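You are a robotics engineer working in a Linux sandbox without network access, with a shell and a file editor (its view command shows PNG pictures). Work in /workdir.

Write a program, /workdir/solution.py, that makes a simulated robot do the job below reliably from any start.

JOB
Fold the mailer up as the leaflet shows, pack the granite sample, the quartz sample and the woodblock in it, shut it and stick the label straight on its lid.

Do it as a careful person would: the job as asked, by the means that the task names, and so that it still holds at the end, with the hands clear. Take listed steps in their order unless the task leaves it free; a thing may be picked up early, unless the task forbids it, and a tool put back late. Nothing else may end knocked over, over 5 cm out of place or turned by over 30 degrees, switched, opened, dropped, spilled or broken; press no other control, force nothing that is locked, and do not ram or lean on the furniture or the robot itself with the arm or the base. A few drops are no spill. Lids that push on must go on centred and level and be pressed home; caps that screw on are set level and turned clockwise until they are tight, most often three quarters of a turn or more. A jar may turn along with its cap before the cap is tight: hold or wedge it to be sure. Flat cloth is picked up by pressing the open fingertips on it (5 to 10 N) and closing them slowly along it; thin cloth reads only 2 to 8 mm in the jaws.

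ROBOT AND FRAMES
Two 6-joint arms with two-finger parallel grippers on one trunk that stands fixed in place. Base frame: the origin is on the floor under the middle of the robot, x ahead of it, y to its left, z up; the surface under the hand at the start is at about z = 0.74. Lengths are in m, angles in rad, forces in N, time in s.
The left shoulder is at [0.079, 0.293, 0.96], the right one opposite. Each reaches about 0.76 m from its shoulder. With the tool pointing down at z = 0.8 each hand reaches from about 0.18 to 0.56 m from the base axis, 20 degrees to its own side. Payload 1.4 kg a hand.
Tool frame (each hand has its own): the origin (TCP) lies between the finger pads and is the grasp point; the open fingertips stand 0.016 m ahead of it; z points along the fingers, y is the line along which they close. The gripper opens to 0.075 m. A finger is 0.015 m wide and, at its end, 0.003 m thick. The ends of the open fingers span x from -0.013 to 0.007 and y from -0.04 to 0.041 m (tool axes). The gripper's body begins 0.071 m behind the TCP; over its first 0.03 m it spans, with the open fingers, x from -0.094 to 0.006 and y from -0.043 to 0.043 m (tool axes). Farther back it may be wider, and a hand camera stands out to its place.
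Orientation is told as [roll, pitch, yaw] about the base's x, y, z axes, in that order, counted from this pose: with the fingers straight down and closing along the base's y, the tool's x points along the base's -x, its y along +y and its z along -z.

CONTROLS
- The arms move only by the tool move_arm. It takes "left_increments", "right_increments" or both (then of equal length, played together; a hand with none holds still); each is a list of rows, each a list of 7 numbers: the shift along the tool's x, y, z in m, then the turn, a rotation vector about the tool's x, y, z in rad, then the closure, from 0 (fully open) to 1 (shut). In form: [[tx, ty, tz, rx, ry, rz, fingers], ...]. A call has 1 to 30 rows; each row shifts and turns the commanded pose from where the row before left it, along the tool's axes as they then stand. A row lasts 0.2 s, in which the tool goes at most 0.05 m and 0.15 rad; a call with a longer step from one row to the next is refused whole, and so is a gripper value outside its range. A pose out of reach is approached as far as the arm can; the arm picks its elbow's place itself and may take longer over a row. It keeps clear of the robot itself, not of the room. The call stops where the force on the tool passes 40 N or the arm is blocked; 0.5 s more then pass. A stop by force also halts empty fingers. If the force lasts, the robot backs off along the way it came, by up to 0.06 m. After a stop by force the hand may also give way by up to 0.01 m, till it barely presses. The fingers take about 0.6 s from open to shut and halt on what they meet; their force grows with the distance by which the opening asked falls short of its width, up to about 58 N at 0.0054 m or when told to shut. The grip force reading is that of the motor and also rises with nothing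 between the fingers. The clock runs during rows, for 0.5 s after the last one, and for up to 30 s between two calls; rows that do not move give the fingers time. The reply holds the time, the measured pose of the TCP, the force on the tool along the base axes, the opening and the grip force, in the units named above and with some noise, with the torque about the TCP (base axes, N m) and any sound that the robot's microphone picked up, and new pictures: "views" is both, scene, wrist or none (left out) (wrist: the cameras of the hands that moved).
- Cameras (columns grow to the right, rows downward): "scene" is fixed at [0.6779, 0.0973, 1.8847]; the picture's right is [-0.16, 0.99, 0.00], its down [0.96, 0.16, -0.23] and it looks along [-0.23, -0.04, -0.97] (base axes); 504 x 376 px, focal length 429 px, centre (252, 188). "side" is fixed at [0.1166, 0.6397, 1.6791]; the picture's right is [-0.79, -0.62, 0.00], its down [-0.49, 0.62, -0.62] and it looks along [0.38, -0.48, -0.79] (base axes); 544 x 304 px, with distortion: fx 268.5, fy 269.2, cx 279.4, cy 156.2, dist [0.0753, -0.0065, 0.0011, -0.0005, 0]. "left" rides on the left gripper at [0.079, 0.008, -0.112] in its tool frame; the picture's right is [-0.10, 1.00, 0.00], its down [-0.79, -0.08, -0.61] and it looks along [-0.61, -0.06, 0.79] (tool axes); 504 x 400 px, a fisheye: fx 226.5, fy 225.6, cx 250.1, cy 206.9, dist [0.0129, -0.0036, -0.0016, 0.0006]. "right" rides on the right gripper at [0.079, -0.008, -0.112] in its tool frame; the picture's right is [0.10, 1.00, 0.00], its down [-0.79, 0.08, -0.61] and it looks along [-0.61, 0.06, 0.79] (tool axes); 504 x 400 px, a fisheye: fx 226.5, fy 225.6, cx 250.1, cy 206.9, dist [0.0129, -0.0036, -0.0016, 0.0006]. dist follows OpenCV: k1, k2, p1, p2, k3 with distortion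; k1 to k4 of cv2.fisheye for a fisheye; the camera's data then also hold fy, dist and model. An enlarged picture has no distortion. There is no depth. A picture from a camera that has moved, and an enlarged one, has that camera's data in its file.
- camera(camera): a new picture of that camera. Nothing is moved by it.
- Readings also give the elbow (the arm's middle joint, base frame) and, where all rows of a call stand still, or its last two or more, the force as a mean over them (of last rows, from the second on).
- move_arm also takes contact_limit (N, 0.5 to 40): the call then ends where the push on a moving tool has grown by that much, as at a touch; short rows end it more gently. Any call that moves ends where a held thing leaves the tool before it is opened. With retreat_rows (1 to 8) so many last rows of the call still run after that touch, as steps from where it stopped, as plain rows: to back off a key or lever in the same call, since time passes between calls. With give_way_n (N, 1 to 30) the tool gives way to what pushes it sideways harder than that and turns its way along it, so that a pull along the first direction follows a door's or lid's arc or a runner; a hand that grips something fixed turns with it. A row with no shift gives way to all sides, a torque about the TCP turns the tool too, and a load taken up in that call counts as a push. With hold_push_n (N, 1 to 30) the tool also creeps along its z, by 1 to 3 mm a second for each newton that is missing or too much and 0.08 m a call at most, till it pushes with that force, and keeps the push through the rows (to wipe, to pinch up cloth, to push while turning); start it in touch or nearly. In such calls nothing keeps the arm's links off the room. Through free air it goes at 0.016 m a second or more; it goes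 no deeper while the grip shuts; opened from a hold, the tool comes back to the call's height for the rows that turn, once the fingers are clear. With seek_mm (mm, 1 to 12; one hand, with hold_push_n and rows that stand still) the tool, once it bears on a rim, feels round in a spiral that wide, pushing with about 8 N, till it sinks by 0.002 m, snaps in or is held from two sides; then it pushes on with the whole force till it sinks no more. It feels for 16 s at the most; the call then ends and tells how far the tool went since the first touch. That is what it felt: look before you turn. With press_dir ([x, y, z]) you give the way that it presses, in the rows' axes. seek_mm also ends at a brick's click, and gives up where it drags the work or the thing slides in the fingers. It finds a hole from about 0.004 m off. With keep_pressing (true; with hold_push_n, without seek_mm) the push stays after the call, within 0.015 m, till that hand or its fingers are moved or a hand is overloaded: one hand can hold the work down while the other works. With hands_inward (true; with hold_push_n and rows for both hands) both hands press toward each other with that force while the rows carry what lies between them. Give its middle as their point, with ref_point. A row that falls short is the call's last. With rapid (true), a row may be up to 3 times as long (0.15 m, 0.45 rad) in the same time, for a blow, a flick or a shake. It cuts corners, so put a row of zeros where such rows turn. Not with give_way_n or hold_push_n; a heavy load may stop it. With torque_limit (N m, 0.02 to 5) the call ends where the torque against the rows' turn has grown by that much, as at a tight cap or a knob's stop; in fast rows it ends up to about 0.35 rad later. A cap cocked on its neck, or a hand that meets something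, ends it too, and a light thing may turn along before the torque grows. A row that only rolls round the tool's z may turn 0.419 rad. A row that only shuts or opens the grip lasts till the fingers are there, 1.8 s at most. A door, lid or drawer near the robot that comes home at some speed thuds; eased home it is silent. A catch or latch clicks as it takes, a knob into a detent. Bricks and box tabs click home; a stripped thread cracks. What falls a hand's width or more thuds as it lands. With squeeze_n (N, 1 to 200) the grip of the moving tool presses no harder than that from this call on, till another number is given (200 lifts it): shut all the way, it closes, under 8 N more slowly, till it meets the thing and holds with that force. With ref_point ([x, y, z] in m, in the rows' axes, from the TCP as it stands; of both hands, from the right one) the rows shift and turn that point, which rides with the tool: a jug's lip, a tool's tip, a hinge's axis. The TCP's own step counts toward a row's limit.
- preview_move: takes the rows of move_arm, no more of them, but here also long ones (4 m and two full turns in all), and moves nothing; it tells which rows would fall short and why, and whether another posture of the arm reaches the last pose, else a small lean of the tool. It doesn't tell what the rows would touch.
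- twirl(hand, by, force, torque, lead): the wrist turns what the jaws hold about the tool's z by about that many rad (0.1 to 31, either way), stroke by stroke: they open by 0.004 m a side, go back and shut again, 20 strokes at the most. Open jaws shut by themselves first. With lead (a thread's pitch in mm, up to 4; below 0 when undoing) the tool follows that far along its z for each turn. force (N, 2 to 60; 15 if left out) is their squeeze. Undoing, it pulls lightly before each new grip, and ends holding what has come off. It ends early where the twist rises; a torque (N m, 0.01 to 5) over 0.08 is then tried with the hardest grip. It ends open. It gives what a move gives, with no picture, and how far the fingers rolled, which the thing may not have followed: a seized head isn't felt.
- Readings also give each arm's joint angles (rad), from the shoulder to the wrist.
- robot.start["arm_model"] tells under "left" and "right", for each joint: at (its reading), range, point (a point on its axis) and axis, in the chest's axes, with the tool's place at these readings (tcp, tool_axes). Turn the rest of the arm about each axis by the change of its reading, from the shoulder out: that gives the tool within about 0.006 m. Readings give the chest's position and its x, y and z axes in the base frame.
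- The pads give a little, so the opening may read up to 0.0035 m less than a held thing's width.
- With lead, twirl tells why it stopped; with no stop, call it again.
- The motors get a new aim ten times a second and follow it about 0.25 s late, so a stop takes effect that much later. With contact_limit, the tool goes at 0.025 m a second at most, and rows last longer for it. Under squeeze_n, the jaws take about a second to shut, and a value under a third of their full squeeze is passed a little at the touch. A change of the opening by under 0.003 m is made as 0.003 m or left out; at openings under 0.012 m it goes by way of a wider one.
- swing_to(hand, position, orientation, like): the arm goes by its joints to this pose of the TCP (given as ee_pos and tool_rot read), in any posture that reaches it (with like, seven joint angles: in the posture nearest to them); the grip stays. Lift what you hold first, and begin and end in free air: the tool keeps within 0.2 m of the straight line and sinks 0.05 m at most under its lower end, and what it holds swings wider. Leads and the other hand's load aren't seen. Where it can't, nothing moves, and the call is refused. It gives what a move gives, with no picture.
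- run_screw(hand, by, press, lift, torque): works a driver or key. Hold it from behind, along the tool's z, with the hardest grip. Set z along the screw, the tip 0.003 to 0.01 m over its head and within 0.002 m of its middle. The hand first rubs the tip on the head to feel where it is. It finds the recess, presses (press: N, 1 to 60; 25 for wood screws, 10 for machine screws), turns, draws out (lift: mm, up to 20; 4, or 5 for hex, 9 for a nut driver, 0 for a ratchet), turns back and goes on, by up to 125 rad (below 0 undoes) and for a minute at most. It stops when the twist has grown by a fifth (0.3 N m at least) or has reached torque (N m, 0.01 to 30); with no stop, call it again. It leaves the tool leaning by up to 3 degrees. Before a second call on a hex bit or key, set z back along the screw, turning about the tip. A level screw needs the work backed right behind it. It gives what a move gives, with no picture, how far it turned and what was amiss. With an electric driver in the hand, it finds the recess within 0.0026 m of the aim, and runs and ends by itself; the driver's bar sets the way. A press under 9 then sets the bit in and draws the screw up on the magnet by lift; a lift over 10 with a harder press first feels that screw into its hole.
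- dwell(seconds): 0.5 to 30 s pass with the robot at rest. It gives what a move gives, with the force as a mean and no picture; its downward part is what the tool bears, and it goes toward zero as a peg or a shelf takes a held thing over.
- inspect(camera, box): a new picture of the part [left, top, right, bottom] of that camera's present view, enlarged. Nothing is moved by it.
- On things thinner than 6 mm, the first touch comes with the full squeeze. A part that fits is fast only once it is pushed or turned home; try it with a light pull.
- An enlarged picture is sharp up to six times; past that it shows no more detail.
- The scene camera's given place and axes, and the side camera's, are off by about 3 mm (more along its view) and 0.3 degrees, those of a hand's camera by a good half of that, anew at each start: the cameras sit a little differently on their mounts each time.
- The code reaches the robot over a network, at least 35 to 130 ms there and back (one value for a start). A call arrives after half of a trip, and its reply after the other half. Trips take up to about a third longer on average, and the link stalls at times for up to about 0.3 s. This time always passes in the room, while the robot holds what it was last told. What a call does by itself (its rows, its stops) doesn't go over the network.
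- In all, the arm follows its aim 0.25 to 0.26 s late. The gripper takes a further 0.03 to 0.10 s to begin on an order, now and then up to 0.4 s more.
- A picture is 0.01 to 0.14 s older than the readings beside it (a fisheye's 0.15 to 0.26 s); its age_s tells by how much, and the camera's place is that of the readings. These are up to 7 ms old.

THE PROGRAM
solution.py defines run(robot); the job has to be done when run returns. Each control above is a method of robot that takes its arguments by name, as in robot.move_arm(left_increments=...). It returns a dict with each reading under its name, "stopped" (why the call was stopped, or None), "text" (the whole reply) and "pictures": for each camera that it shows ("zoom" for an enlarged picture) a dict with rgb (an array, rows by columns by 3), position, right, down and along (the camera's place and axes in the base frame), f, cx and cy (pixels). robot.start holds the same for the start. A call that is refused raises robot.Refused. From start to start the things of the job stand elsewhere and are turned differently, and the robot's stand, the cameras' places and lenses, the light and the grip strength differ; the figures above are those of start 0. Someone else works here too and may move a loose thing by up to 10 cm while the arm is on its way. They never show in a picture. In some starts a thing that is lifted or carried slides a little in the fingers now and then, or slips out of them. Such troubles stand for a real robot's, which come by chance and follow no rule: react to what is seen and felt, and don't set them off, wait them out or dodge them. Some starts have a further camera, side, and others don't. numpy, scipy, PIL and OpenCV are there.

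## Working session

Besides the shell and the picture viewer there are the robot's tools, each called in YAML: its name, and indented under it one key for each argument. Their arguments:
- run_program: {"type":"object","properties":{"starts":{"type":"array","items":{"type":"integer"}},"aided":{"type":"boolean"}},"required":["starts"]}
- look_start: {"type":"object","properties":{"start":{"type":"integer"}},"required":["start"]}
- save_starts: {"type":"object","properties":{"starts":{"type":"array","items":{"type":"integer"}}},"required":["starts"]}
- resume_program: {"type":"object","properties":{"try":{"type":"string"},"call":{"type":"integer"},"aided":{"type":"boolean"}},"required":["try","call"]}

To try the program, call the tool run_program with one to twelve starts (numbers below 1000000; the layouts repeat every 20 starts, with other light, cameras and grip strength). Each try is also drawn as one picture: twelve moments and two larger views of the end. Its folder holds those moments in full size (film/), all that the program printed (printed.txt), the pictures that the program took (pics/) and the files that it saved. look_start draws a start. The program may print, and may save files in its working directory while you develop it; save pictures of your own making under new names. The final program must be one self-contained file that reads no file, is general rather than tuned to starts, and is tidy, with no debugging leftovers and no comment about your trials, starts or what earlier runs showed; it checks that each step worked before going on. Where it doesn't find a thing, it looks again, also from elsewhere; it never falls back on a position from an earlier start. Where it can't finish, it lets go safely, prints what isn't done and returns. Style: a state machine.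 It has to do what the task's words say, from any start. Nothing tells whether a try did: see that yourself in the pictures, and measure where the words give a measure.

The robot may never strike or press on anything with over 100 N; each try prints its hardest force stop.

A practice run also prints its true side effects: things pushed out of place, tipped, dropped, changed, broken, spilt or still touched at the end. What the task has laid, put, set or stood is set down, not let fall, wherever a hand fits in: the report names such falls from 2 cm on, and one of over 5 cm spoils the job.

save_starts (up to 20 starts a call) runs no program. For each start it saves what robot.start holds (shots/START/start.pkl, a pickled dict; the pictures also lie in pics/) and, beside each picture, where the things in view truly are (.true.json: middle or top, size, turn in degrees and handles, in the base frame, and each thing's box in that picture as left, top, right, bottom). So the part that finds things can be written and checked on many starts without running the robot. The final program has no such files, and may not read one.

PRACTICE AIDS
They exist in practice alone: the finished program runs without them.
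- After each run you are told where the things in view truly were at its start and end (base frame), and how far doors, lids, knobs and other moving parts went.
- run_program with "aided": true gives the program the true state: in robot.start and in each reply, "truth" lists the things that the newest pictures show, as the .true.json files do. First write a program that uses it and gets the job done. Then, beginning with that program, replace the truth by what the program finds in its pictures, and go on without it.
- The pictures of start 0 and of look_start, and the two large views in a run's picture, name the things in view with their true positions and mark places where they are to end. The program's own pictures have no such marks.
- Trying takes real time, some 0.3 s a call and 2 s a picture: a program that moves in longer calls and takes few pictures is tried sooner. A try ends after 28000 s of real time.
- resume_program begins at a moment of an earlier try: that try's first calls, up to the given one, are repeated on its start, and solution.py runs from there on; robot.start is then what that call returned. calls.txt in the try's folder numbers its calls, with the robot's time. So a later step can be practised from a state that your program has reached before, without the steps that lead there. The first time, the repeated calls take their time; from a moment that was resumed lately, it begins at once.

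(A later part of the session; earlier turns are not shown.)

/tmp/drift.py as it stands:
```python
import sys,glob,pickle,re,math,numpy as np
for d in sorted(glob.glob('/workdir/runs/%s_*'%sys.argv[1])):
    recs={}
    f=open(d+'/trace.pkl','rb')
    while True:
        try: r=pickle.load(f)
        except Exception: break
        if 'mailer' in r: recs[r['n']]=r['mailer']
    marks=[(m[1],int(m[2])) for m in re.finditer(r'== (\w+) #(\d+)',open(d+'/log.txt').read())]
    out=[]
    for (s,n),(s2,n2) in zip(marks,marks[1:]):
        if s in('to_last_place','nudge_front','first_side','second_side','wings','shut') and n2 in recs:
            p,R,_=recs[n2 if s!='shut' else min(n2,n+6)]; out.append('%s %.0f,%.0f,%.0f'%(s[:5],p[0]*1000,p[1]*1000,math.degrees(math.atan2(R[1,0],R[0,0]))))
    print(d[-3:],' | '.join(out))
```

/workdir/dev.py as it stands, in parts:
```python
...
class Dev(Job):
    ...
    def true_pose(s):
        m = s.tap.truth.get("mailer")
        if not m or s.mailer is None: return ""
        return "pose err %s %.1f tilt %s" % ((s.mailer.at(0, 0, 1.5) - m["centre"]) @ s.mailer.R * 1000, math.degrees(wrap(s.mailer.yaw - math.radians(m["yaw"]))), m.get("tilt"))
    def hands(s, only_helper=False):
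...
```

```bash
cd /workdir && for s in 160 161; do echo "--- $s"; awk '/^== shut/{p=1} /^== take_label/{p=0} p' runs/066_start$s/log.txt | grep -vE "^over" | head -62; done 2>&1 | sed -e 's/l[fb]e=[0-9]* //g; s/r[fb]e=[0-9]* //g; s/[lr][oti]=[0-9]* //g; s/fron=[0-9]* //; s/back=[0-9]* //; s/ pose err//; s/ tilt 0//; s/[lr][ti] 90\/[0-9]* //g' | tr -s ' ' | cut -c1-170
```

```text
--- 160
== shut #427 t907
drawn back #431 t913 r [130 15 236] d[-2 0 1] F[0 0 0] w29.9/0 l [-64 -59 48] d[ -1 -10 -5] F[ 0 -2 0] w2.5/58 | tuck=59 lw=97 rw=96 | [ 2.3 10. -0.5] -0.1
 look #434 right n=206 lid -6/-5 tuck 60/59 lw 93/97 [-1.3 7.9 0.7] 0.0
pushed 55 #440 t924 r [ 36 25 168] d[-2 -3 5] F[-1 1 -5] w61.9/0 | lid=4 tuck=108 lw=97 rw=96 | [-1.3 7.9 0.7] 0.0
pushed 96 #448 t936 r [ 36 34 170] d[ 1 0 10] F[-2 2 -8] w61.9/1 | lid=4 tuck=96 lw=97 rw=96 | [-1.3 7.9 0.7] 0.0
swung #451 t940 r [ 36 28 168] d[-4 4 11] F[-1 2 -5] w61.9/1 | lid=5 tuck=96 lw=97 rw=96 | [-1.3 7.9 0.7] 0.0
gripped 8 #454 t942 r [ 36 40 150] d[ -5 -17 12] F[ 0 -1 -5] w39.6/1 | lid=18 tuck=100 lw=97 rw=96 | [-1.3 7.9 0.7] 0.0
drawn 10 to 21, 0.0 #457 t944 r [ 36 26 145] d[ -4 -23 5] F[ 0 1 -4] w40.0/2 | lid=29 tuck=93 lw=97 rw=96 | [-1.3 7.9 0.7] 0.0
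TROUBLE the tuck flap has slipped out of the jaws
failed #459 t947 r [ 36 10 240] d[-2 -3 0] F[ 1 -3 -1] w71.6/0 | lid=12 tuck=63 lw=97 rw=96 | [-1.2 6.9 0.7] 0.0
 look #465 None n=357 tuck 52/63 lw 93/97 [-0.7 6.9 0.5] 0.5
== shut #465 t955
 look #467 right n=199 lid 15/12 tuck 62/63 lw 93/97 [-4. 4.6 0.4] 0.1
pushed 85 #473 t968 r [ 36 -6 149] d[1 0 1] F[-2 3 -2] w62.3/0 | lid=14 tuck=116 lw=97 rw=96 | [-4. 4.6 0.4] 0.1
swung #476 t972 r [ 36 -11 145] d[0 2 3] F[ 0 3 -2] w62.3/1 | lid=16 tuck=116 lw=97 rw=96 | [-4. 4.6 0.4] 0.1
gripped 21 #479 t974 r [ 36 12 138] d[-1 0 0] F[ 0 0 -3] w50.4/11 | lid=21 tuck=116 lw=97 rw=96 | [-4. 1.6 0.4] -1.9
drawn 30 to 31, 0.0 #482 t976 r [ 36 0 129] d[-2 -1 1] F[ 0 0 -4] w50.4/12 | lid=31 tuck=116 rw=96 | [-4. 1.6 0.4] -1.9
drawn 40 to 40, -0.2 #485 t978 r [ 36 -10 118] d[-2 -1 2] F[ 2 0 -4] w50.4/11 | lid=41 tuck=116 rw=96 | [-4. 1.6 0.4] -1.9
drawn 50 to 50, -0.4 #487 t979 r [ 36 -19 105] d[0 0 1] F[-1 0 -4] w50.0/10 | lid=51 tuck=116 rw=96 | [-4. 1.6 0.4] -1.9
drawn 62 to 62, -0.5 #489 t980 r [ 36 -25 89] d[2 0 0] F[-1 2 -4] w49.7/6 | lid=64 tuck=116 rw=96 | [-4. 1.6 0.4] -1.9
drawn 70 to 64, -0.8 #492 t982 r [ 36 -28 77] d[-1 4 8] F[-1 0 -5] w46.1/11 | lid=69 tuck=116 rw=96 | [-0.8 -6.3 0.4] -1.9
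drawn 72 to 64, -0.3 #495 t984 r [ 36 -28 74] d[-2 5 12] F[-3 3 -9] w45.4/6 | lid=69 tuck=116 rw=96 | [-0.8 -6.3 0.4] -1.9
drawn 54 to 55, 0.5 #498 t988 r [ 36 -21 100] d[-1 -1 -1] F[ 1 0 -2] w38.5/5 | lid=63 tuck=116 rw=96 | [-2.8 -6.4 0.4] -1.9
drawn 62 to 63, 0.2 #501 t992 r [ 36 -25 89] d[ 1 0 -2] F[ 1 0 -3] w38.5/5 | lid=71 tuck=115 rw=96 | [-2.8 -6.4 0.4] -1.9
 TEXT #503 stopped in row 4 (right hand): the held thing left the tool; the commanded pose is now the measured one
drawn 70 to 63, -0.2 #506 t996 r [ 36 -28 77] d[-3 4 9] F[ 2 1 -5] w38.2/2 | lid=73 tuck=105 rw=96 | [ 2.3 -15.3 0.4] -3.9
drawn 72 to 62, 0.4 #510 t998 r [ 36 -28 74] d[-2 6 13] F[ -3 2 -10] w37.1/0 | lid=73 tuck=107 rw=96 | [ 2.3 -15.3 0.4] -3.9
TROUBLE the tuck flap has come down on the front wall
failed #513 t1003 r [ 36 5 240] d[ 0 0 -4] F[-1 2 0] w72.0/0 | lid=64 tuck=103 lw=97 rw=96 | [ 2.3 -16.3 0.4] -3.9
 look #520 None n=305 tuck 20/103 lw 93/97 [-0.1 0.8 0.5] -0.2
== shut #520 t1012
 look #522 right n=157 lid 66/64 tuck 60/103 [-2.4 3.8 0.2] -0.3
TROUBLE the lid hangs too low for its flap to be tucked in
failed #523 t1019 r [132 -13 235] d[1 1 0] F[0 1 0] w74.9/0 | lid=64 tuck=103 rw=96 | [-2.4 3.8 0.2] -0.3
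 look #529 None n=275 tuck 88/103 lw 93/97 [-0.4 1.8 0.1] -0.1
== shut #529 t1027
 look #531 right n=251 lid 104/64 tuck 63/103 [-3.5 6.2 -0.3] -1.1
TROUBLE the lid hangs too low for its flap to be tucked in
failed #532 t1033 r [133 -12 235] d[-1 2 2] F[0 1 1] w74.9/0 | lid=64 tuck=103 rw=96 | [-3.5 6.2 -0.3] -1.1
 look #538 None n=267 tuck 65/103 lw 93/97 [-0.5 1.7 -0.3] -0.2
--- 161
== shut #399 t861
drawn back #403 t868 r [129 -3 235] d[ 0 -1 0] F[0 0 0] w30.2/0 l [-64 -59 48] d[-2 -8 -3] F[ 0 -1 0] w2.6/53 | lid=-1 lw=95 rw=93 | [ 6.5 9.1 -0.5] -0.1
 look #408 right n=126 lid -2/-1 tuck 60/56 [0.2 4.3 0.7] -0.2
pushed 85 #414 t884 r [ 36 20 165] d[-2 -2 3] F[ 1 1 -3] w62.1/1 | lid=2 tuck=114 lw=95 rw=93 | [0.2 4.3 0.7] -0.2
swung #417 t889 r [ 36 14 162] d[-3 6 4] F[ 2 -2 -4] w62.3/1 | lid=3 tuck=116 lw=95 rw=93 | [0.2 4.3 0.7] -0.2
gripped 6 #420 t891 r [ 36 35 149] d[-2 -3 -1] F[ 0 -1 -3] w37.3/3 | lid=6 tuck=131 lw=95 rw=93 | [-0.8 5.3 0.7] -0.2
drawn 14 to 12, 0.0 #423 t893 r [ 36 21 143] d[-1 3 1] F[-1 -1 -3] w37.2/3 | lid=11 tuck=131 lw=95 rw=93 | [-0.8 5.3 0.7] -0.2
drawn 24 to 20, 0.0 #425 t894 r [ 36 8 135] d[-2 5 4] F[ 0 -2 -5] w37.1/2 | lid=21 tuck=131 lw=95 rw=93 | [-0.8 5.3 0.7] -0.2
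drawn 34 to 30, 0.3 #427 t896 r [ 36 -4 125] d[-2 3 5] F[-1 -1 -5] w37.2/3 | lid=31 tuck=131 lw=95 rw=93 | [-0.8 5.3 0.7] -0.2
drawn 44 to 41, 0.5 #430 t898 r [ 36 -13 113] d[-2 1 5] F[-1 0 -5] w37.3/3 | lid=43 tuck=131 lw=95 rw=93 | [-0.8 5.3 0.7] -0.2
TROUBLE the tuck flap has slipped out of the jaws
failed #433 t903 r [ 36 7 240] d[0 0 0] F[-1 2 1] w72.4/0 | lid=19 tuck=75 lw=95 rw=93 | [-0.9 6.3 0.7] 0.8
 look #439 None n=259 tuck 60/75 [-0.5 2.6 0.3] 0.4
== shut #439 t912
 look #443 right n=176 lid 23/19 tuck 74/75 [-2.1 6.6 0.8] 0.3
pushed 114 #449 t928 r [ 36 -18 139] d[2 4 0] F[ 0 2 -2] w62.4/1 | lid=25 tuck=124 lw=95 rw=93 | [-2.1 5.6 0.8] 0.3
swung #452 t932 r [ 36 -21 135] d[3 8 1] F[-1 1 -2] w62.4/1 | lid=26 tuck=126 lw=95 rw=93 | [-2.1 5.6 0.8] 0.3
 TEXT #454 stopped in row 8 (right hand): the held thing left the tool; the commanded pose is now the measured one
gripped 25 #457 t936 r [ 36 2 131] d[ 4 10 -3] F[ 0 -2 -2] w37.8/2 | lid=29 tuck=135 rw=93 | [-2.9 0.6 0.8] -2.7
drawn 38 to 35, 0.0 #461 t939 r [ 36 -8 120] d[ 5 10 -2] F[ 0 -2 -2] w38.0/4 | lid=39 tuck=135 rw=93 | [-2.9 0.6 0.8] -2.7
TROUBLE the tuck flap has slipped out of the jaws
failed #465 t944 r [ 36 10 240] d[ 0 0 -3] F[-2 3 2] w72.3/0 | lid=21 tuck=80 lw=95 rw=93 | [-3. 1.6 0.8] -1.7
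 look #472 None n=263 tuck 74/80 [-0.5 2.5 0.4] 0.1
== shut #472 t954
 look #474 right n=174 lid 23/21 tuck 67/80 [-2.1 2.5 0.7] 0.0
pushed 114 #480 t967 r [ 36 -19 138] d[ 4 6 -3] F[-2 2 -1] w61.4/1 | lid=22 tuck=123 lw=95 rw=93 | [-2.1 2.5 0.7] 0.0
swung #483 t971 r [ 36 -22 134] d[ 3 11 -2] F[ 0 1 -2] w61.4/0 | lid=23 tuck=127 lw=95 rw=93 | [-2.1 2.5 0.7] 0.0
 TEXT #485 stopped in row 8 (right hand): the held thing left the tool; the commanded pose is now the measured one
gripped 27 #488 t976 r [ 36 1 130] d[ 4 8 -4] F[ 0 0 -2] w36.7/2 | lid=28 tuck=139 rw=93 | [-2.1 2.5 0.7] 0.0
drawn 39 to 36, 0.0 #492 t978 r [ 36 -9 119] d[ 3 9 -1] F[ 1 -2 -2] w36.7/3 | lid=38 tuck=138 rw=93 | [-2.1 3.5 0.7] 0.0
drawn 49 to 46, 0.2 #496 t983 r [ 36 -18 106] d[4 9 1] F[-1 -1 -2] w36.7/3 | lid=48 tuck=138 rw=93 | [-2.1 3.5 0.7] 0.0
drawn 62 to 58, 0.4 #499 t987 r [ 36 -25 89] d[3 8 3] F[-1 -1 -5] w36.8/4 | lid=62 tuck=138 rw=93 | [-3.1 3.5 0.7] 0.0
drawn 70 to 68, 0.6 #502 t988 r [ 36 -28 77] d[3 6 2] F[ 2 -2 -3] w36.8/3 | lid=73 tuck=137 rw=93 | [-3.1 3.5 0.7] 0.0
opened #505 t992 r [ 36 -32 83] d[ 3 1 -3] F[ 0 -1 -2] w50.1/1 | lid=82 tuck=96 rw=93 | [-3.1 10.5 0.7] 2.0
pressed #508 t994 r [ 36 -36 68] d[2 5 2] F[ -2 0 -12] w49.9/0 | lid=91 tuck=88 rw=93 | [-3.1 10.5 0.7] 2.0
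 look #513 right n=163 [-3.1 3.8 0.4] -0.1
shut 120 65 #515 t1000 r [131 -39 130] d[ 1 -3 -1] F[0 0 0] w49.9/0 | lid=91 tuck=88 rw=93 | [-3.1 3.8 0.4] -0.1
```

```bash
cd /workdir && python3 /tmp/drift.py 066; for s in 162 164 166 167 168 169 170 171 173 179; do echo "--- $s"; awk '/^== shut/{p=1} /^== take_label/{p=0} p' runs/066_start$s/log.txt | grep -E "^(pushed|swung|gripped|drawn (1|2|4|5|6|7)|   TEXT)" ; done 2>&1 | sed -e 's/l[fb]e=[0-9]* //g; s/r[fb]e=[0-9]* //g; s/[lr][oti]=[0-9]* //g; s/fron=[0-9]* //; s/back=[0-9]* //; s/| pose err.*//; s/ #[0-9]* t[0-9]* r//' | tr -s ' ' | cut -c1-110 | grep -vE "^drawn (2|4|6)"
```

```text
160 to_la 406,50,-88 | nudge 407,52,-89 | first 409,54,-88 | secon 413,47,-90 | wings 408,51,-89 | wings 408,51,-88 | shut 380,53,-91 | shut 383,58,-91 | shut 403,63,-87
161 to_la 388,51,-94 | nudge 394,55,-96 | first 399,52,-95 | secon 400,46,-95 | wings 404,54,-94 | wings 403,47,-94 | shut 382,49,-91 | shut 384,58,-92 | shut 384,57,-90
162 to_la 401,52,-89 | nudge 404,53,-89 | first 407,52,-88 | secon 408,42,-89 | wings 405,52,-89 | wings 407,47,-89 | shut 381,51,-91
164 to_la 397,5,-90 | nudge 399,7,-90 | first 403,7,-89 | secon 404,-2,-90 | wings 405,4,-90 | wings 409,2,-89 | shut 382,4,-91
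166 to_la 394,62,-91 | nudge 398,66,-92 | first 400,65,-90 | secon 399,57,-91 | wings 398,60,-92 | wings 396,58,-92 | shut 403,60,-94
167 to_la 396,55,-89 | nudge 395,61,-91 | first 399,58,-90 | secon 404,50,-89 | wings 409,64,-90 | wings 413,62,-91 | shut 381,65,-91
168 to_la 402,67,-89 | nudge 404,69,-89 | first 406,70,-88 | secon 407,66,-89 | wings 408,73,-87 | wings 406,70,-87 | shut 380,71,-91
169 to_la 397,49,-88 | nudge 397,56,-90 | first 401,50,-88 | first 407,39,-90 | secon 410,41,-91 | wings 410,47,-90 | wings 413,42,-89 | shut 381,44,-91
170 to_la 398,91,-93 | nudge 399,96,-95 | first 403,93,-93 | secon 408,85,-93 | wings 406,89,-93 | wings 406,83,-92 | shut 380,85,-91
171 to_la 404,50,-89 | nudge 406,51,-90 | first 408,52,-89 | secon 412,45,-89 | wings 412,55,-88 | wings 411,51,-89 | shut 385,52,-91
173 to_la 395,89,-89 | nudge 394,91,-90 | first 397,90,-89 | secon 404,83,-89 | wings 406,91,-88 | wings 409,91,-88 | shut 380,92,-91
179 to_la 394,81,-94 | nudge 396,86,-96 | first 400,84,-95 | secon 401,78,-96 | wings 402,86,-96 | wings 402,81,-96 | shut 380,82,-91
--- 162
pushed 110 [ 36 21 167] d[-1 0 6] F[ 0 2 -5] w62.4/0 | lid=4 tuck=109 lw=91 rw=94 
swung [ 36 19 164] d[-1 4 8] F[ 0 2 -4] w62.4/1 | lid=4 tuck=111 lw=91 rw=94 
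gripped 6 [ 36 39 150] d[ -2 -10 7] F[ 1 -1 -4] w39.7/1 | lid=10 tuck=116 lw=91 rw=94 
drawn 11 to 10, 0.0 [ 36 24 145] d[-2 -2 8] F[ 0 -1 -6] w36.2/3 | lid=12 tuck=121 lw=91 rw=94 
drawn 51 to 53, -0.3 [ 36 -19 104] d[-1 -7 1] F[-2 4 -5] w36.5/3 | lid=57 tuck=123 lw=91 rw=94 
drawn 70 to 70, -0.9 [ 36 -28 77] d[-1 0 0] F[ 1 1 -3] w36.5/3 | lid=77 tuck=122 rw=94 
--- 164
pushed 112 [ 36 18 166] d[ 0 -1 2] F[ 0 1 -4] w61.9/1 | lid=4 tuck=109 lw=96 rw=94 
swung [ 36 17 163] d[0 4 2] F[-1 1 -3] w61.9/1 | lid=3 tuck=113 lw=96 rw=94 
gripped 5 [ 36 37 149] d[-1 -4 1] F[ 0 -1 -3] w37.1/2 | lid=7 tuck=126 lw=96 rw=94 
drawn 12 to 9, 0.0 [ 36 23 144] d[0 4 4] F[ 0 -1 -5] w37.4/3 | lid=11 tuck=126 lw=96 rw=94 
drawn 52 to 55, 0.3 [ 36 -20 102] d[ 0 -5 -2] F[ 1 0 -2] w37.4/4 | lid=60 tuck=122 lw=96 rw=94 
drawn 70 to 72, -0.9 [ 36 -28 77] d[ 1 -3 -3] F[-2 4 -4] w36.7/0 | lid=77 tuck=122 rw=94 
--- 166
pushed 117 [ 36 12 163] d[ 1 1 -1] F[-1 1 -4] w62.2/1 | lid=5 tuck=119 lw=95 rw=94 
swung [ 36 10 160] d[1 5 1] F[-1 2 -3] w62.2/1 | lid=4 tuck=122 lw=95 rw=94 
 TEXT #470 stopped in row 8 (right hand): the held thing left the tool; the commanded pose is now the measured
gripped 8 [ 36 31 147] d[ 2 -2 -3] F[-1 2 -3] w38.1/2 | lid=5 tuck=133 lw=95 rw=94 
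drawn 16 to 14, 0.0 [ 36 17 141] d[2 5 0] F[ 0 -2 -5] w38.2/3 | lid=12 tuck=133 lw=95 rw=94 
drawn 56 to 55, 0.5 [ 36 -22 97] d[2 2 1] F[ 1 -1 -3] w38.2/4 | lid=58 tuck=133 rw=94 
drawn 70 to 71, -0.1 [ 36 -28 77] d[ 3 1 -2] F[ 0 0 -4] w38.2/3 | lid=76 tuck=132 rw=94 
--- 167
pushed 110 [ 36 27 169] d[0 0 1] F[ 0 1 -4] w62.1/1 | lid=-0 tuck=112 lw=94 rw=96 
swung [ 36 25 166] d[-1 1 3] F[-1 4 -3] w62.1/1 | lid=-1 tuck=112 lw=94 rw=96 
gripped 6 [ 36 44 151] d[ -2 -13 2] F[ 0 1 -3] w39.5/1 | lid=7 tuck=118 lw=94 rw=96 
drawn 7 to 10, 0.0 [ 36 29 147] d[-3 -4 3] F[ 0 -1 -4] w36.5/3 | lid=10 tuck=124 lw=94 rw=96 
drawn 17 to 17, -0.4 [ 36 15 140] d[-3 -1 5] F[ 0 -1 -6] w36.5/2 | lid=17 tuck=124 lw=94 rw=96 
drawn 70 to 69, -1.0 [ 36 -28 77] d[-1 1 2] F[ 1 2 -3] w36.7/2 | lid=74 tuck=127 rw=96 
--- 168
pushed 109 [ 36 22 166] d[-4 -3 3] F[ 0 2 -4] w62.2/0 | lid=4 tuck=110 lw=94 rw=95 
swung [ 36 18 164] d[-3 4 4] F[-1 1 -4] w62.3/1 | lid=3 tuck=112 lw=94 rw=95 
gripped 5 [ 36 38 149] d[-3 -5 1] F[ 1 -1 -3] w38.1/3 | lid=7 tuck=125 lw=94 rw=95 
 TEXT #362 stopped in row 1 (right hand): the held thing left the tool; the commanded pose is now the measured
drawn 12 to 9, 0.0 [ 36 24 144] d[-4 3 6] F[ 1 -2 -4] w38.2/3 | lid=10 tuck=124 lw=94 rw=95 
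drawn 52 to 55, -0.0 [ 36 -20 103] d[-3 -7 -1] F[ 1 1 -4] w38.2/4 | lid=60 tuck=121 rw=95 
 TEXT #381 stopped in row 4 (right hand): the held thing left the tool; the commanded pose is now the measured
drawn 70 to 68, -1.0 [ 36 -28 77] d[-3 -1 3] F[ 0 3 -4] w37.9/2 | lid=75 tuck=116 rw=95 
--- 169
pushed 55 [ 36 19 165] d[ 0 -1 3] F[ 0 1 -4] w62.7/1 | lid=3 tuck=111 lw=92 rw=92 
pushed 116 [ 36 26 169] d[ 1 -1 -1] F[ 0 1 -4] w62.7/0 | lid=2 tuck=116 lw=92 rw=92 
swung [ 36 22 166] d[1 6 1] F[-1 1 -4] w62.7/1 | lid=1 tuck=117 lw=92 rw=92 
 TEXT #453 stopped in row 8 (right hand): the held thing left the tool; the commanded pose is now the measured
gripped 5 [ 36 35 149] d[ 1 -2 0] F[ 0 -2 -3] w37.2/2 | lid=6 tuck=128 lw=92 rw=92 
drawn 13 to 11, 0.0 [ 36 21 143] d[1 4 3] F[ 0 -3 -4] w37.5/2 | lid=11 tuck=129 lw=92 rw=92 
drawn 53 to 56, 0.2 [ 36 -21 100] d[ 1 -4 -2] F[ 0 0 -4] w37.5/4 | lid=60 tuck=127 rw=92 
drawn 70 to 73, -0.9 [ 36 -28 77] d[ 2 -4 -4] F[-1 3 -4] w37.0/1 | lid=78 tuck=126 rw=92 
--- 170
pushed 105 [ 36 20 166] d[-2 -2 6] F[-1 2 -4] w62.3/1 | lid=4 tuck=104 lw=94 rw=94 
swung [ 36 16 163] d[-2 3 6] F[ 0 2 -4] w62.3/1 | lid=5 tuck=110 lw=94 rw=94 
 TEXT #427 stopped in row 8 (right hand): the held thing left the tool; the commanded pose is now the measured
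gripped 7 [ 36 36 149] d[-3 -8 2] F[ 0 3 -2] w37.8/2 | lid=6 tuck=123 lw=94 rw=94 
drawn 13 to 11, 0.0 [ 36 22 144] d[-3 1 5] F[ 1 -2 -5] w37.8/3 | lid=12 tuck=123 lw=94 rw=94 
drawn 53 to 54, -0.1 [ 36 -20 101] d[-2 -5 1] F[ 0 2 -5] w37.8/4 | lid=57 tuck=126 lw=94 rw=94 
drawn 70 to 72, -0.9 [ 36 -28 77] d[ 0 -3 -2] F[ 1 2 -2] w37.8/2 | lid=77 tuck=124 rw=94 
--- 171
pushed 110 [ 36 17 165] d[-3 0 8] F[ 0 1 -5] w62.2/1 | lid=4 tuck=107 lw=94 rw=94 
swung [ 36 15 162] d[-3 2 7] F[-1 5 -3] w62.2/1 | lid=4 tuck=113 lw=94 rw=94 
gripped 7 [ 36 35 149] d[-3 -7 3] F[ 0 -1 -4] w37.4/2 | lid=8 tuck=125 lw=94 rw=94 
drawn 14 to 12, 0.0 [ 36 21 143] d[-4 0 6] F[ 0 -2 -4] w37.4/3 | lid=13 tuck=125 lw=94 rw=94 
drawn 54 to 52, -0.0 [ 36 -21 100] d[-4 -4 4] F[ 0 2 -6] w37.7/3 | lid=57 tuck=126 rw=94 
drawn 70 to 72, -0.5 [ 36 -28 77] d[-3 -6 -2] F[ 1 3 -3] w37.7/3 | lid=77 tuck=124 rw=94 
--- 173
pushed 106 [ 36 18 165] d[-1 0 7] F[-1 2 -5] w61.9/1 | lid=5 tuck=107 lw=94 rw=96 
swung [ 36 14 162] d[-1 4 8] F[-2 3 -5] w61.9/1 | lid=5 tuck=109 lw=94 rw=96 
gripped 9 [ 36 35 148] d[ -3 -10 6] F[ 1 -2 -5] w39.1/1 | lid=13 tuck=114 lw=94 rw=96 
drawn 14 to 16, 0.0 [ 36 20 143] d[-2 -7 6] F[-1 2 -4] w38.4/2 | lid=16 tuck=118 lw=94 rw=95 
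 TEXT #441 stopped in row 3 (right hand): the held thing left the tool; the commanded pose is now the measured
drawn 54 to 51, -1.0 [ 36 -21 100] d[-2 2 4] F[ 0 0 -4] w37.9/3 | lid=54 tuck=132 rw=95 
drawn 70 to 67, -0.9 [ 36 -28 77] d[-1 3 3] F[ 1 1 -3] w37.9/3 | lid=72 tuck=132 rw=95 
--- 179
pushed 118 [ 36 14 164] d[ 0 -1 -4] F[ 0 1 -2] w62.1/0 | tuck=118 lw=92 rw=92 
swung [ 36 13 161] d[ 0 4 -3] F[ 0 2 -2] w62.1/0 | lid=-2 tuck=120 lw=92 rw=92 
gripped 4 [ 36 34 148] d[ 1 3 -4] F[ 1 -2 -2] w38.4/3 | lid=2 tuck=134 lw=92 rw=92 
drawn 15 to 10, 0.0 [ 36 19 142] d[ 0 8 -1] F[ 0 -3 -3] w38.7/3 | lid=7 tuck=134 lw=92 rw=92 
drawn 55 to 55, 1.3 [ 36 -21 99] d[-1 -3 2] F[ 1 1 -4] w38.7/3 | lid=57 tuck=132 rw=92 
drawn 70 to 72, 0.5 [ 36 -28 77] d[ 1 -3 -3] F[-1 2 -6] w38.1/1 | lid=80 tuck=130 rw=92 
```

```bash
cd /workdir && cat > /tmp/f.sh <<'E'
sed -e 's/l[fb]e=9[0-9] //g; s/r[fb]e=9[0-9] //g; s/ pose err//; s/ tilt 0//; s/the commanded pose is now the measured one//; s/(the readings are from after the stop);//' | tr -s ' ' | cut -c1-${1:-175}
E
for s in 160:start_front 161:ears 166:sides; do n=${s%%:*}; st=${s##*:}; echo "--- $s"; awk -v st="$st" '/^== /{p=($2==st || (st=="start_front" && $2=="front_wall"))} p' runs/066_start$n/log.txt | grep -v "^forced" | head -44 | bash /tmp/f.sh; done
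```

```text
--- 160:start_front
== start_front #74 t114
 look #77 right n=307 [-2.3 -0.3 0.1] 0.4
hold l [10 -5 5] d[ 0 -1 2] F[ 0 1 -22] w0.0/45
pried #79 t127 r [144 -80 32] d[ 5 0 -1] F[-4 0 -1] w40.0/2 l [10 -5 5] d[ 0 -1 2] F[ 0 0 -22] w0.0/44
 look #81 right n=298 rfe 11/12 [0.1 1.5 1.6] 0.2
 look #83 right n=355 rfe 10/12 [-0. 1.9 3.4] 0.2
 TEXT #85 stopped in row 15 (right hand): the arm was blocked (hand on something outside); 
TROUBLE a move was stopped on its way
failed #87 t142 r [ 115 -118 4] d[0 0 0] F[0 0 0] w69.8/0 | rfe=13 | [-1. 0.9 3.4] 0.2
 look #95 None n=575 [-0.2 -0.5 2.4] -0.2
== start_front #95 t155
 look #98 right n=292 [0. 0.5 1.3] -0.4
hold l [10 -5 5] d[ 0 -2 2] F[ 0 1 -22] w0.0/44
pried #101 t173 r [142 -80 35] d[-10 1 2] F[-2 1 0] w40.0/0 l [10 -5 5] d[ 0 -2 2] F[ 1 1 -22] w0.0/45
 look #103 right n=282 rfe 24/26 [-0.2 1.5 1.9] -0.5
 look #105 right n=361 rfe 23/26 [-0.3 1.8 3.4] -0.4
zipped #107 t188 r [ 100 -118 2] d[19 4 2] F[-6 5 0] w70.2/2 l [10 -6 3] d[-1 -4 1] F[ 2 -3 -22] w0.0/44
lifted #108 t190 r [ 118 -103 38] d[-1 3 -1] F[-1 4 3] w70.2/3 l [10 -6 3] d[-1 -4 1] F[ 2 -3 -22] w0.0/45
 look #110 right n=334 fron 14/13 rfe 26/27 [-1. -0.3 3.6] -0.1
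== front_wall #111 t195
hold l [37 30 5] d[0 0 0] F[ -1 0 -22] w0.0/45
caught #115 t204 r [ 79 -95 37] d[-4 1 -1] F[2 4 1] w73.1/2 l [37 30 5] d[-1 -3 -1] F[ 0 -3 -21] w0.0/45
folded #130 t240 r [ 80 -16 30] d[ -1 -40 -10] F[ 0 8 -8] w26.3/4 l [37 30 5] d[0 1 0] F[ 1 -2 -17] w0.0/45
 look #132 right n=297 fron 56/56 rfe 18/24 [0. 2.8 2.6] -0.1
TROUBLE the front panel is folded by 56 degrees only
failed #134 t246 r [ 78 -81 96] d[0 0 3] F[0 0 1] w45.4/0 | fron=56 rfe=24 | [0. 2.8 2.6] -0.1
 look #140 None n=537 rfe 18/24 [-0.2 0.1 1.9] 0.5
== start_front #140 t255
== front_wall #141 t256
 look #144 right n=272 rfe 18/24 [-0.5 2.4 2.3] 0.3
hold l [37 30 5] d[ 0 -1 1] F[ -1 0 -21] w0.0/45
caught #147 t270 r [ 79 -92 38] d[ 1 3 -2] F[-1 1 0] w74.9/0 l [37 30 5] d[-1 -4 0] F[ 0 -3 -21] w0.0/44
folded #160 t304 r [ 80 -16 30] d[1 1 3] F[-1 5 -8] w26.3/1 l [37 30 5] d[ 0 -5 1] F[ 1 -1 -17] w0.0/44
 look #162 right n=412 fron 79/86 rfe -1/-3 [0.5 1.6 2.9] -0.3
--- 161:ears
== ears #107 t193
 look #109 right n=426 fron 80/86 lfe 0/-8 [-0.7 4.5 1. ] 0.1
hold l [-60 25 6] d[0 0 2] F[ 0 1 -23] w0.0/41
ear folded #112 t209 r [ 63 -42 22] d[ 0 -7 1] F[-1 0 0] w0.0/38 l [-60 25 6] d[-1 0 2] F[ 0 1 -22] w0.0/41
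 look #114 right n=359 fron 83/79 lfe 0/-8 rfe 30/85 [-0.9 4.3 0.7] -0.1
TROUBLE the right front ear panel is folded by 30 degrees only
failed #115 t213 r [131 -25 101] d[-2 -3 2] F[0 0 0] w0.0/38 l [-60 25 7] d[-1 0 2] F[ 0 1 -22] w0.0/41 | fron=79 lfe=-8 rfe=85 rt=1 | [-0.9 4.3 0.7] -0.1
 look #121 None n=498 fron 83/79 lfe 0/-8 [-0.5 1.3 0.4] 0.2
== ears #121 t225
 look #123 right n=416 fron 84/79 lfe 0/-8 rfe 30/85 [-1.8 3.7 1.3] 0.3
hold l [-60 25 6] d[0 0 2] F[ 0 1 -23] w0.0/37
ear folded #126 t243 r [ 63 -41 21] d[-1 -5 1] F[-1 0 0] w0.0/41 l [-60 25 6] d[ 1 -1 2] F[ 0 1 -22] w0.0/36
 look #128 right n=360 fron 88/78 lfe 0/-8 rfe 85/88 [-1.1 4. 0.6] -0.0
 look #130 right n=258 fron 88/78 lfe 0/-8 [ 0. 2.3 -0.9] 0.2
pried #132 t258 r [141 85 37] d[ 5 -3 -1] F[-4 -1 -1] w49.9/2 l [-62 26 8] d[ 1 -1 2] F[ 1 1 -22] w0.0/36
 look #134 right n=280 fron 88/78 lfe 0/-8 rbe 12/13 [-0.5 2.2 -0.5] 0.3
caught #135 t266 r [132 89 36] d[ 1 -2 3] F[-3 1 -1] w31.9/1 l [-61 27 8] d[ 1 -1 2] F[ 1 1 -21] w0.0/36
folded #136 t269 r [60 85 19] d[ 0 -1 1] F[-1 1 -1] w25.9/0 l [-61 27 8] d[ 1 -1 2] F[ 0 1 -22] w0.0/36
 look #138 right n=283 fron 88/78 lfe 0/-8 rbe 85/86 [-1.9 2.7 0. ] 0.2
== ears #140 t276
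 look #142 left n=386 fron 95/78 lfe 0/-8 [-0.8 2.4 -0.8] 0.4
hold r [-60 25 6] d[-2 -5 5] F[ 2 1 -23] w0.0/40
 TEXT #144 stopped in row 9 (left hand): the force on the tool passed its limit at 40 N 
TROUBLE a move was stopped on its way
failed #146 t288 l [142 -81 50] d[0 0 0] F[ 0 -1 0] w0.0/0 | fron=76 lfe=-6 rfe=88 rbe=86 | [ 0.5 0.5 -0.8] 0.4
 look #154 None n=580 fron 95/77 lfe 0/-6 [-0.1 0.9 0.1] -0.5
== ears #154 t301
 look #156 left n=384 fron 95/77 lfe -0/-6 [0.4 1.6 0. ] -0.5
hold r [-60 25 6] d[ 0 -1 6] F[ 1 1 -23] w0.0/41
ear folded #159 t318 l [ 63 -37 17] d[ 0 -3 1] F[-1 0 0] w0.0/41 r [-60 25 6] d[ 0 -3 5] F[ 2 2 -23] w0.0/41
 look #161 left n=338 fron 96/80 lfe 82/80 [-0.3 2.2 0.9] 0.8
 look #163 left n=246 fron 96/80 [0.1 1.5 0.9] 0.4
pried #165 t333 l [141 85 37] d[ 5 0 -1] F[-4 -1 -1] w50.3/2 r [-60 25 5] d[ 1 -3 5] F[ 2 1 -23] w0.0/41
 look #167 left n=274 fron 96/80 lbe 14/15 [-1.1 2.4 1.2] 0.7
caught #168 t341 l [131 90 34] d[-5 -3 -2] F[-3 0 0] w31.9/0 r [-62 24 5] d[ 1 -4 5] F[ 1 2 -24] w0.0/41
folded #169 t344 l [60 85 19] d[ 0 0 -1] F[-1 0 -1] w25.9/0 r [-62 24 5] d[ 1 -4 5] F[ 2 2 -23] w0.0/41
 look #171 left n=268 fron 96/80 lbe 85/84 [-0.2 2.1 1.1] 0.5
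--- 166:sides
== sides #195 t387
 look #198 right n=328 fron 89/81 [-1.7 0.1 -0.1] 0.3
hold l [-50 8 4] d[ 0 -1 0] F[ 1 1 -18] w0.0/43
pried #201 t404 r [197 0 85] d[-32 3 -15] F[-2 1 0] w70.1/0 l [-50 8 4] d[1 0 0] F[ 0 0 -19] w0.0/43
 look #203 right n=219 fron 89/81 ro 0/-0 rt 8/9 [ 0.4 -0.4 0.7] 0.4
caught #205 t414 r [183 3 94] d[-2 -3 1] F[-2 2 1] w43.0/1 l [-52 9 4] d[1 0 1] F[ -1 0 -18] w0.0/43
folded #206 t416 r [ 74 0 107] d[-1 3 3] F[-3 1 -1] w34.2/0 l [-52 9 4] d[1 0 1] F[ 0 0 -18] w0.0/43
 look #208 right n=439 fron 89/81 ro 44/? rt 13/12 [-3.4 1.2 2. ] 0.3
== sides #210 t423
 look #213 left n=256 fron 89/81 [-1.9 -3.7 -0.3] 0.0
hold r [-50 8 4] d[1 2 7] F[ 1 0 -21] w0.0/40
pried #216 t438 l [197 0 85] d[-24 2 -13] F[0 1 0] w70.1/0 r [-50 8 4] d[1 2 7] F[ 1 0 -21] w0.0/40
 look #218 left n=223 fron 89/81 lo 0/-0 lt 4/6 [-3.2 -1.8 -0.7] 0.2
pried #220 t449 l [197 0 85] d[-29 2 -16] F[0 1 0] w70.1/0 r [-51 6 4] d[1 2 7] F[ 1 0 -21] w0.0/40
 look #222 left n=224 fron 89/81 lo 1/-0 lt 3/5 [-3.4 -1.6 -0.8] 0.2
TROUBLE the left side does not come up
failed #223 t451 l [211 0 99] d[-2 1 3] F[ 1 -1 0] w70.1/0 r [-51 6 5] d[1 2 7] F[ 1 0 -20] w0.0/40 | fron=81 lfe=83 lt=5 li=-2 rfe=83 rbe=84 ro=43 rt=12 | [-3.4 -1.6 -0.8] 0.
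 look #229 None n=488 fron 89/81 [-0.7 -0.6 -0.3] 0.2
== sides #229 t461
 look #232 left n=231 fron 89/81 [-1.3 -2.7 -0.6] 0.1
hold r [-50 8 4] d[2 3 8] F[ 0 0 -21] w0.0/43
pried #235 t480 l [197 0 85] d[-14 -1 -9] F[-2 2 -1] w69.1/1 r [-50 8 4] d[2 1 7] F[ 1 1 -20] w0.0/44
 look #237 left n=222 fron 89/81 lo 1/-0 lt 24/26 [-3.1 -1.4 -1. ] 0.4
caught #239 t490 l [174 10 78] d[-3 -6 -2] F[-2 -2 2] w42.9/1 r [-52 6 4] d[3 1 7] F[ 0 0 -20] w0.0/43
folded #240 t492 l [ 61 0 100] d[-3 0 0] F[ 0 0 -1] w33.9/0 r [-52 6 4] d[2 2 7] F[ 0 0 -21] w0.0/43
 look #242 left n=386 fron 89/80 lo 42/? lt 28/28 [-0. -0.3 -0.7] 0.1
```

```bash
cd /workdir && for d in runs/066*; do echo "$(basename $d | cut -c10-) $(awk '/^== /{p=($2~/_side$/); if(p) printf " [%s", substr($2,1,1)} p&&/^(rolled|slid down|slid on|let go|pressed|TROUBLE|stood again)/{printf " %s", ($1=="rolled"? "R" : ($1=="slid"? "s" : $1))} p&&/click/{printf "*"} p&&/passed its limit/{printf "!"}' $d/log.txt)"; done; echo; grep -hE "^(low|rolled)" runs/066*/log.txt | sed -e 's/ #[0-9]* t[0-9]*//' | awk '{ $0=$0 } 1' | sed -E 's/ [lr] \[[^]]*\] d\[[^]]*\] F\[[^]]*\] w[0-9.]*\/[0-9]* \|/ |/; s/\| pose err.*//; s/[lr][fb]e=[0-9]* //g; s/fron=[0-9]* //; s/back=[0-9]* //' | tr -s ' ' | grep rolled | cut -c1-110
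```

```text
160  [f R* s [s R s s s s s s s s s* s
161  [f R* s [s R* s
162  [f R s* s [s R s* s
164  [f R* s [s R* s
166  [f R* s [s R* s
167  [f R* s [s R* s
168  [f R* s [s R* s
169  [f R! TROUBLE [f* stood R [s R* s
170  [f R* s [s R* s
171  [f R* s [s R* s
173  [f R* s [s R* s
179  [f R s s* s [s R* s

rolled l [ 98 -12 14] d[-2 2 4] F[ 1 0 -3] w8.6/36 | lo=90 lt=75 li=106 ro=39 rt=28 ri=1 
rolled r [ 98 -12 14] d[-1 -2 -3] F[1 1 1] w9.0/16 | lo=90 lt=85 li=94 ro=90 rt=63 ri=117 
rolled l [ 98 -12 14] d[-1 0 -1] F[ 1 1 -5] w8.8/18 | lo=90 lt=70 li=110 ro=38 rt=31 ri=2 
rolled r [ 98 -12 14] d[-3 -2 0] F[3 0 0] w8.8/23 | lo=90 lt=83 li=96 ro=90 rt=77 ri=103 
rolled l [ 98 -12 14] d[-1 -4 3] F[ 1 1 -5] w9.0/21 | lo=90 lt=70 li=111 ro=38 rt=30 ri=1 
rolled r [ 98 -12 14] d[-5 2 2] F[ 3 0 -1] w8.6/35 | lo=90 lt=80 li=99 ro=90 rt=69 ri=111 
rolled l [ 98 -12 14] d[-1 -3 1] F[ 1 0 -3] w9.1/15 | lo=90 lt=75 li=105 ro=40 rt=13 ri=1 
rolled r [ 98 -12 14] d[-2 -1 1] F[ 1 1 -4] w9.1/14 | lo=90 lt=83 li=96 ro=90 rt=74 ri=106 
rolled l [ 98 -12 14] d[-2 1 0] F[ 1 -1 -1] w9.0/18 | lo=90 lt=69 li=111 ro=40 rt=12 
rolled r [ 98 -12 14] d[ 0 0 -1] F[1 0 1] w8.8/20 | lo=90 lt=80 li=99 ro=90 rt=70 ri=110 
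rolled l [ 98 -12 14] d[-3 0 -3] F[ 1 0 -4] w8.7/34 | lo=90 lt=77 li=103 ro=38 rt=31 
rolled r [ 98 -12 14] d[-7 -4 -2] F[3 0 0] w8.7/32 | lo=90 lt=86 li=93 ro=90 rt=71 ri=109 
rolled l [ 98 -12 14] d[-1 1 5] F[ 0 2 -6] w8.7/29 | lo=90 lt=69 li=111 ro=39 rt=30 ri=1 
rolled r [ 98 -12 14] d[-3 0 1] F[ 1 0 -1] w8.9/19 | lo=90 lt=82 li=97 ro=90 rt=70 ri=110 
rolled l [ 98 -12 14] d[-4 -1 0] F[ 2 0 -1] w9.0/17 | lo=90 lt=69 li=111 ro=37 rt=29 
rolled l [ 98 -12 14] d[ 1 -1 -4] F[ 1 -2 1] w9.0/27 | lo=90 lt=82 li=98 ro=36 rt=29 
rolled r [ 98 -12 14] d[-2 -3 -1] F[2 0 0] w8.7/32 | lo=90 lt=82 li=97 ro=90 rt=70 ri=110 
rolled l [ 98 -12 14] d[-4 -3 -3] F[ 2 2 -5] w8.7/35 | lo=90 lt=70 li=110 ro=40 rt=11 
rolled r [ 98 -12 14] d[0 2 8] F[0 0 0] w8.7/26 | lo=90 lt=84 li=95 ro=90 rt=75 ri=106 
rolled l [ 98 -12 14] d[-3 -2 -5] F[ 2 1 -3] w8.8/29 | lo=90 lt=73 li=107 ro=37 rt=30 ri=1 
rolled r [ 98 -12 14] d[-4 0 1] F[ 2 0 -1] w8.8/19 | lo=90 lt=86 li=94 ro=90 rt=70 ri=110 
rolled l [ 98 -12 14] d[-3 -1 -2] F[ 2 0 -4] w8.9/24 | lo=90 lt=69 li=111 ro=39 rt=31 ri=1 
rolled r [ 98 -12 14] d[-6 -2 1] F[ 2 0 -1] w8.6/35 | lo=90 lt=81 li=98 ro=90 rt=70 ri=110 
rolled l [ 98 -12 14] d[-1 -2 -2] F[ 2 -1 1] w8.7/24 | lo=90 lt=69 li=111 ro=38 rt=29 
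rolled r [ 98 -12 14] d[-5 0 8] F[ 1 0 -3] w9.0/16 | lo=90 lt=82 li=98 ro=90 rt=70 ri=110 
```

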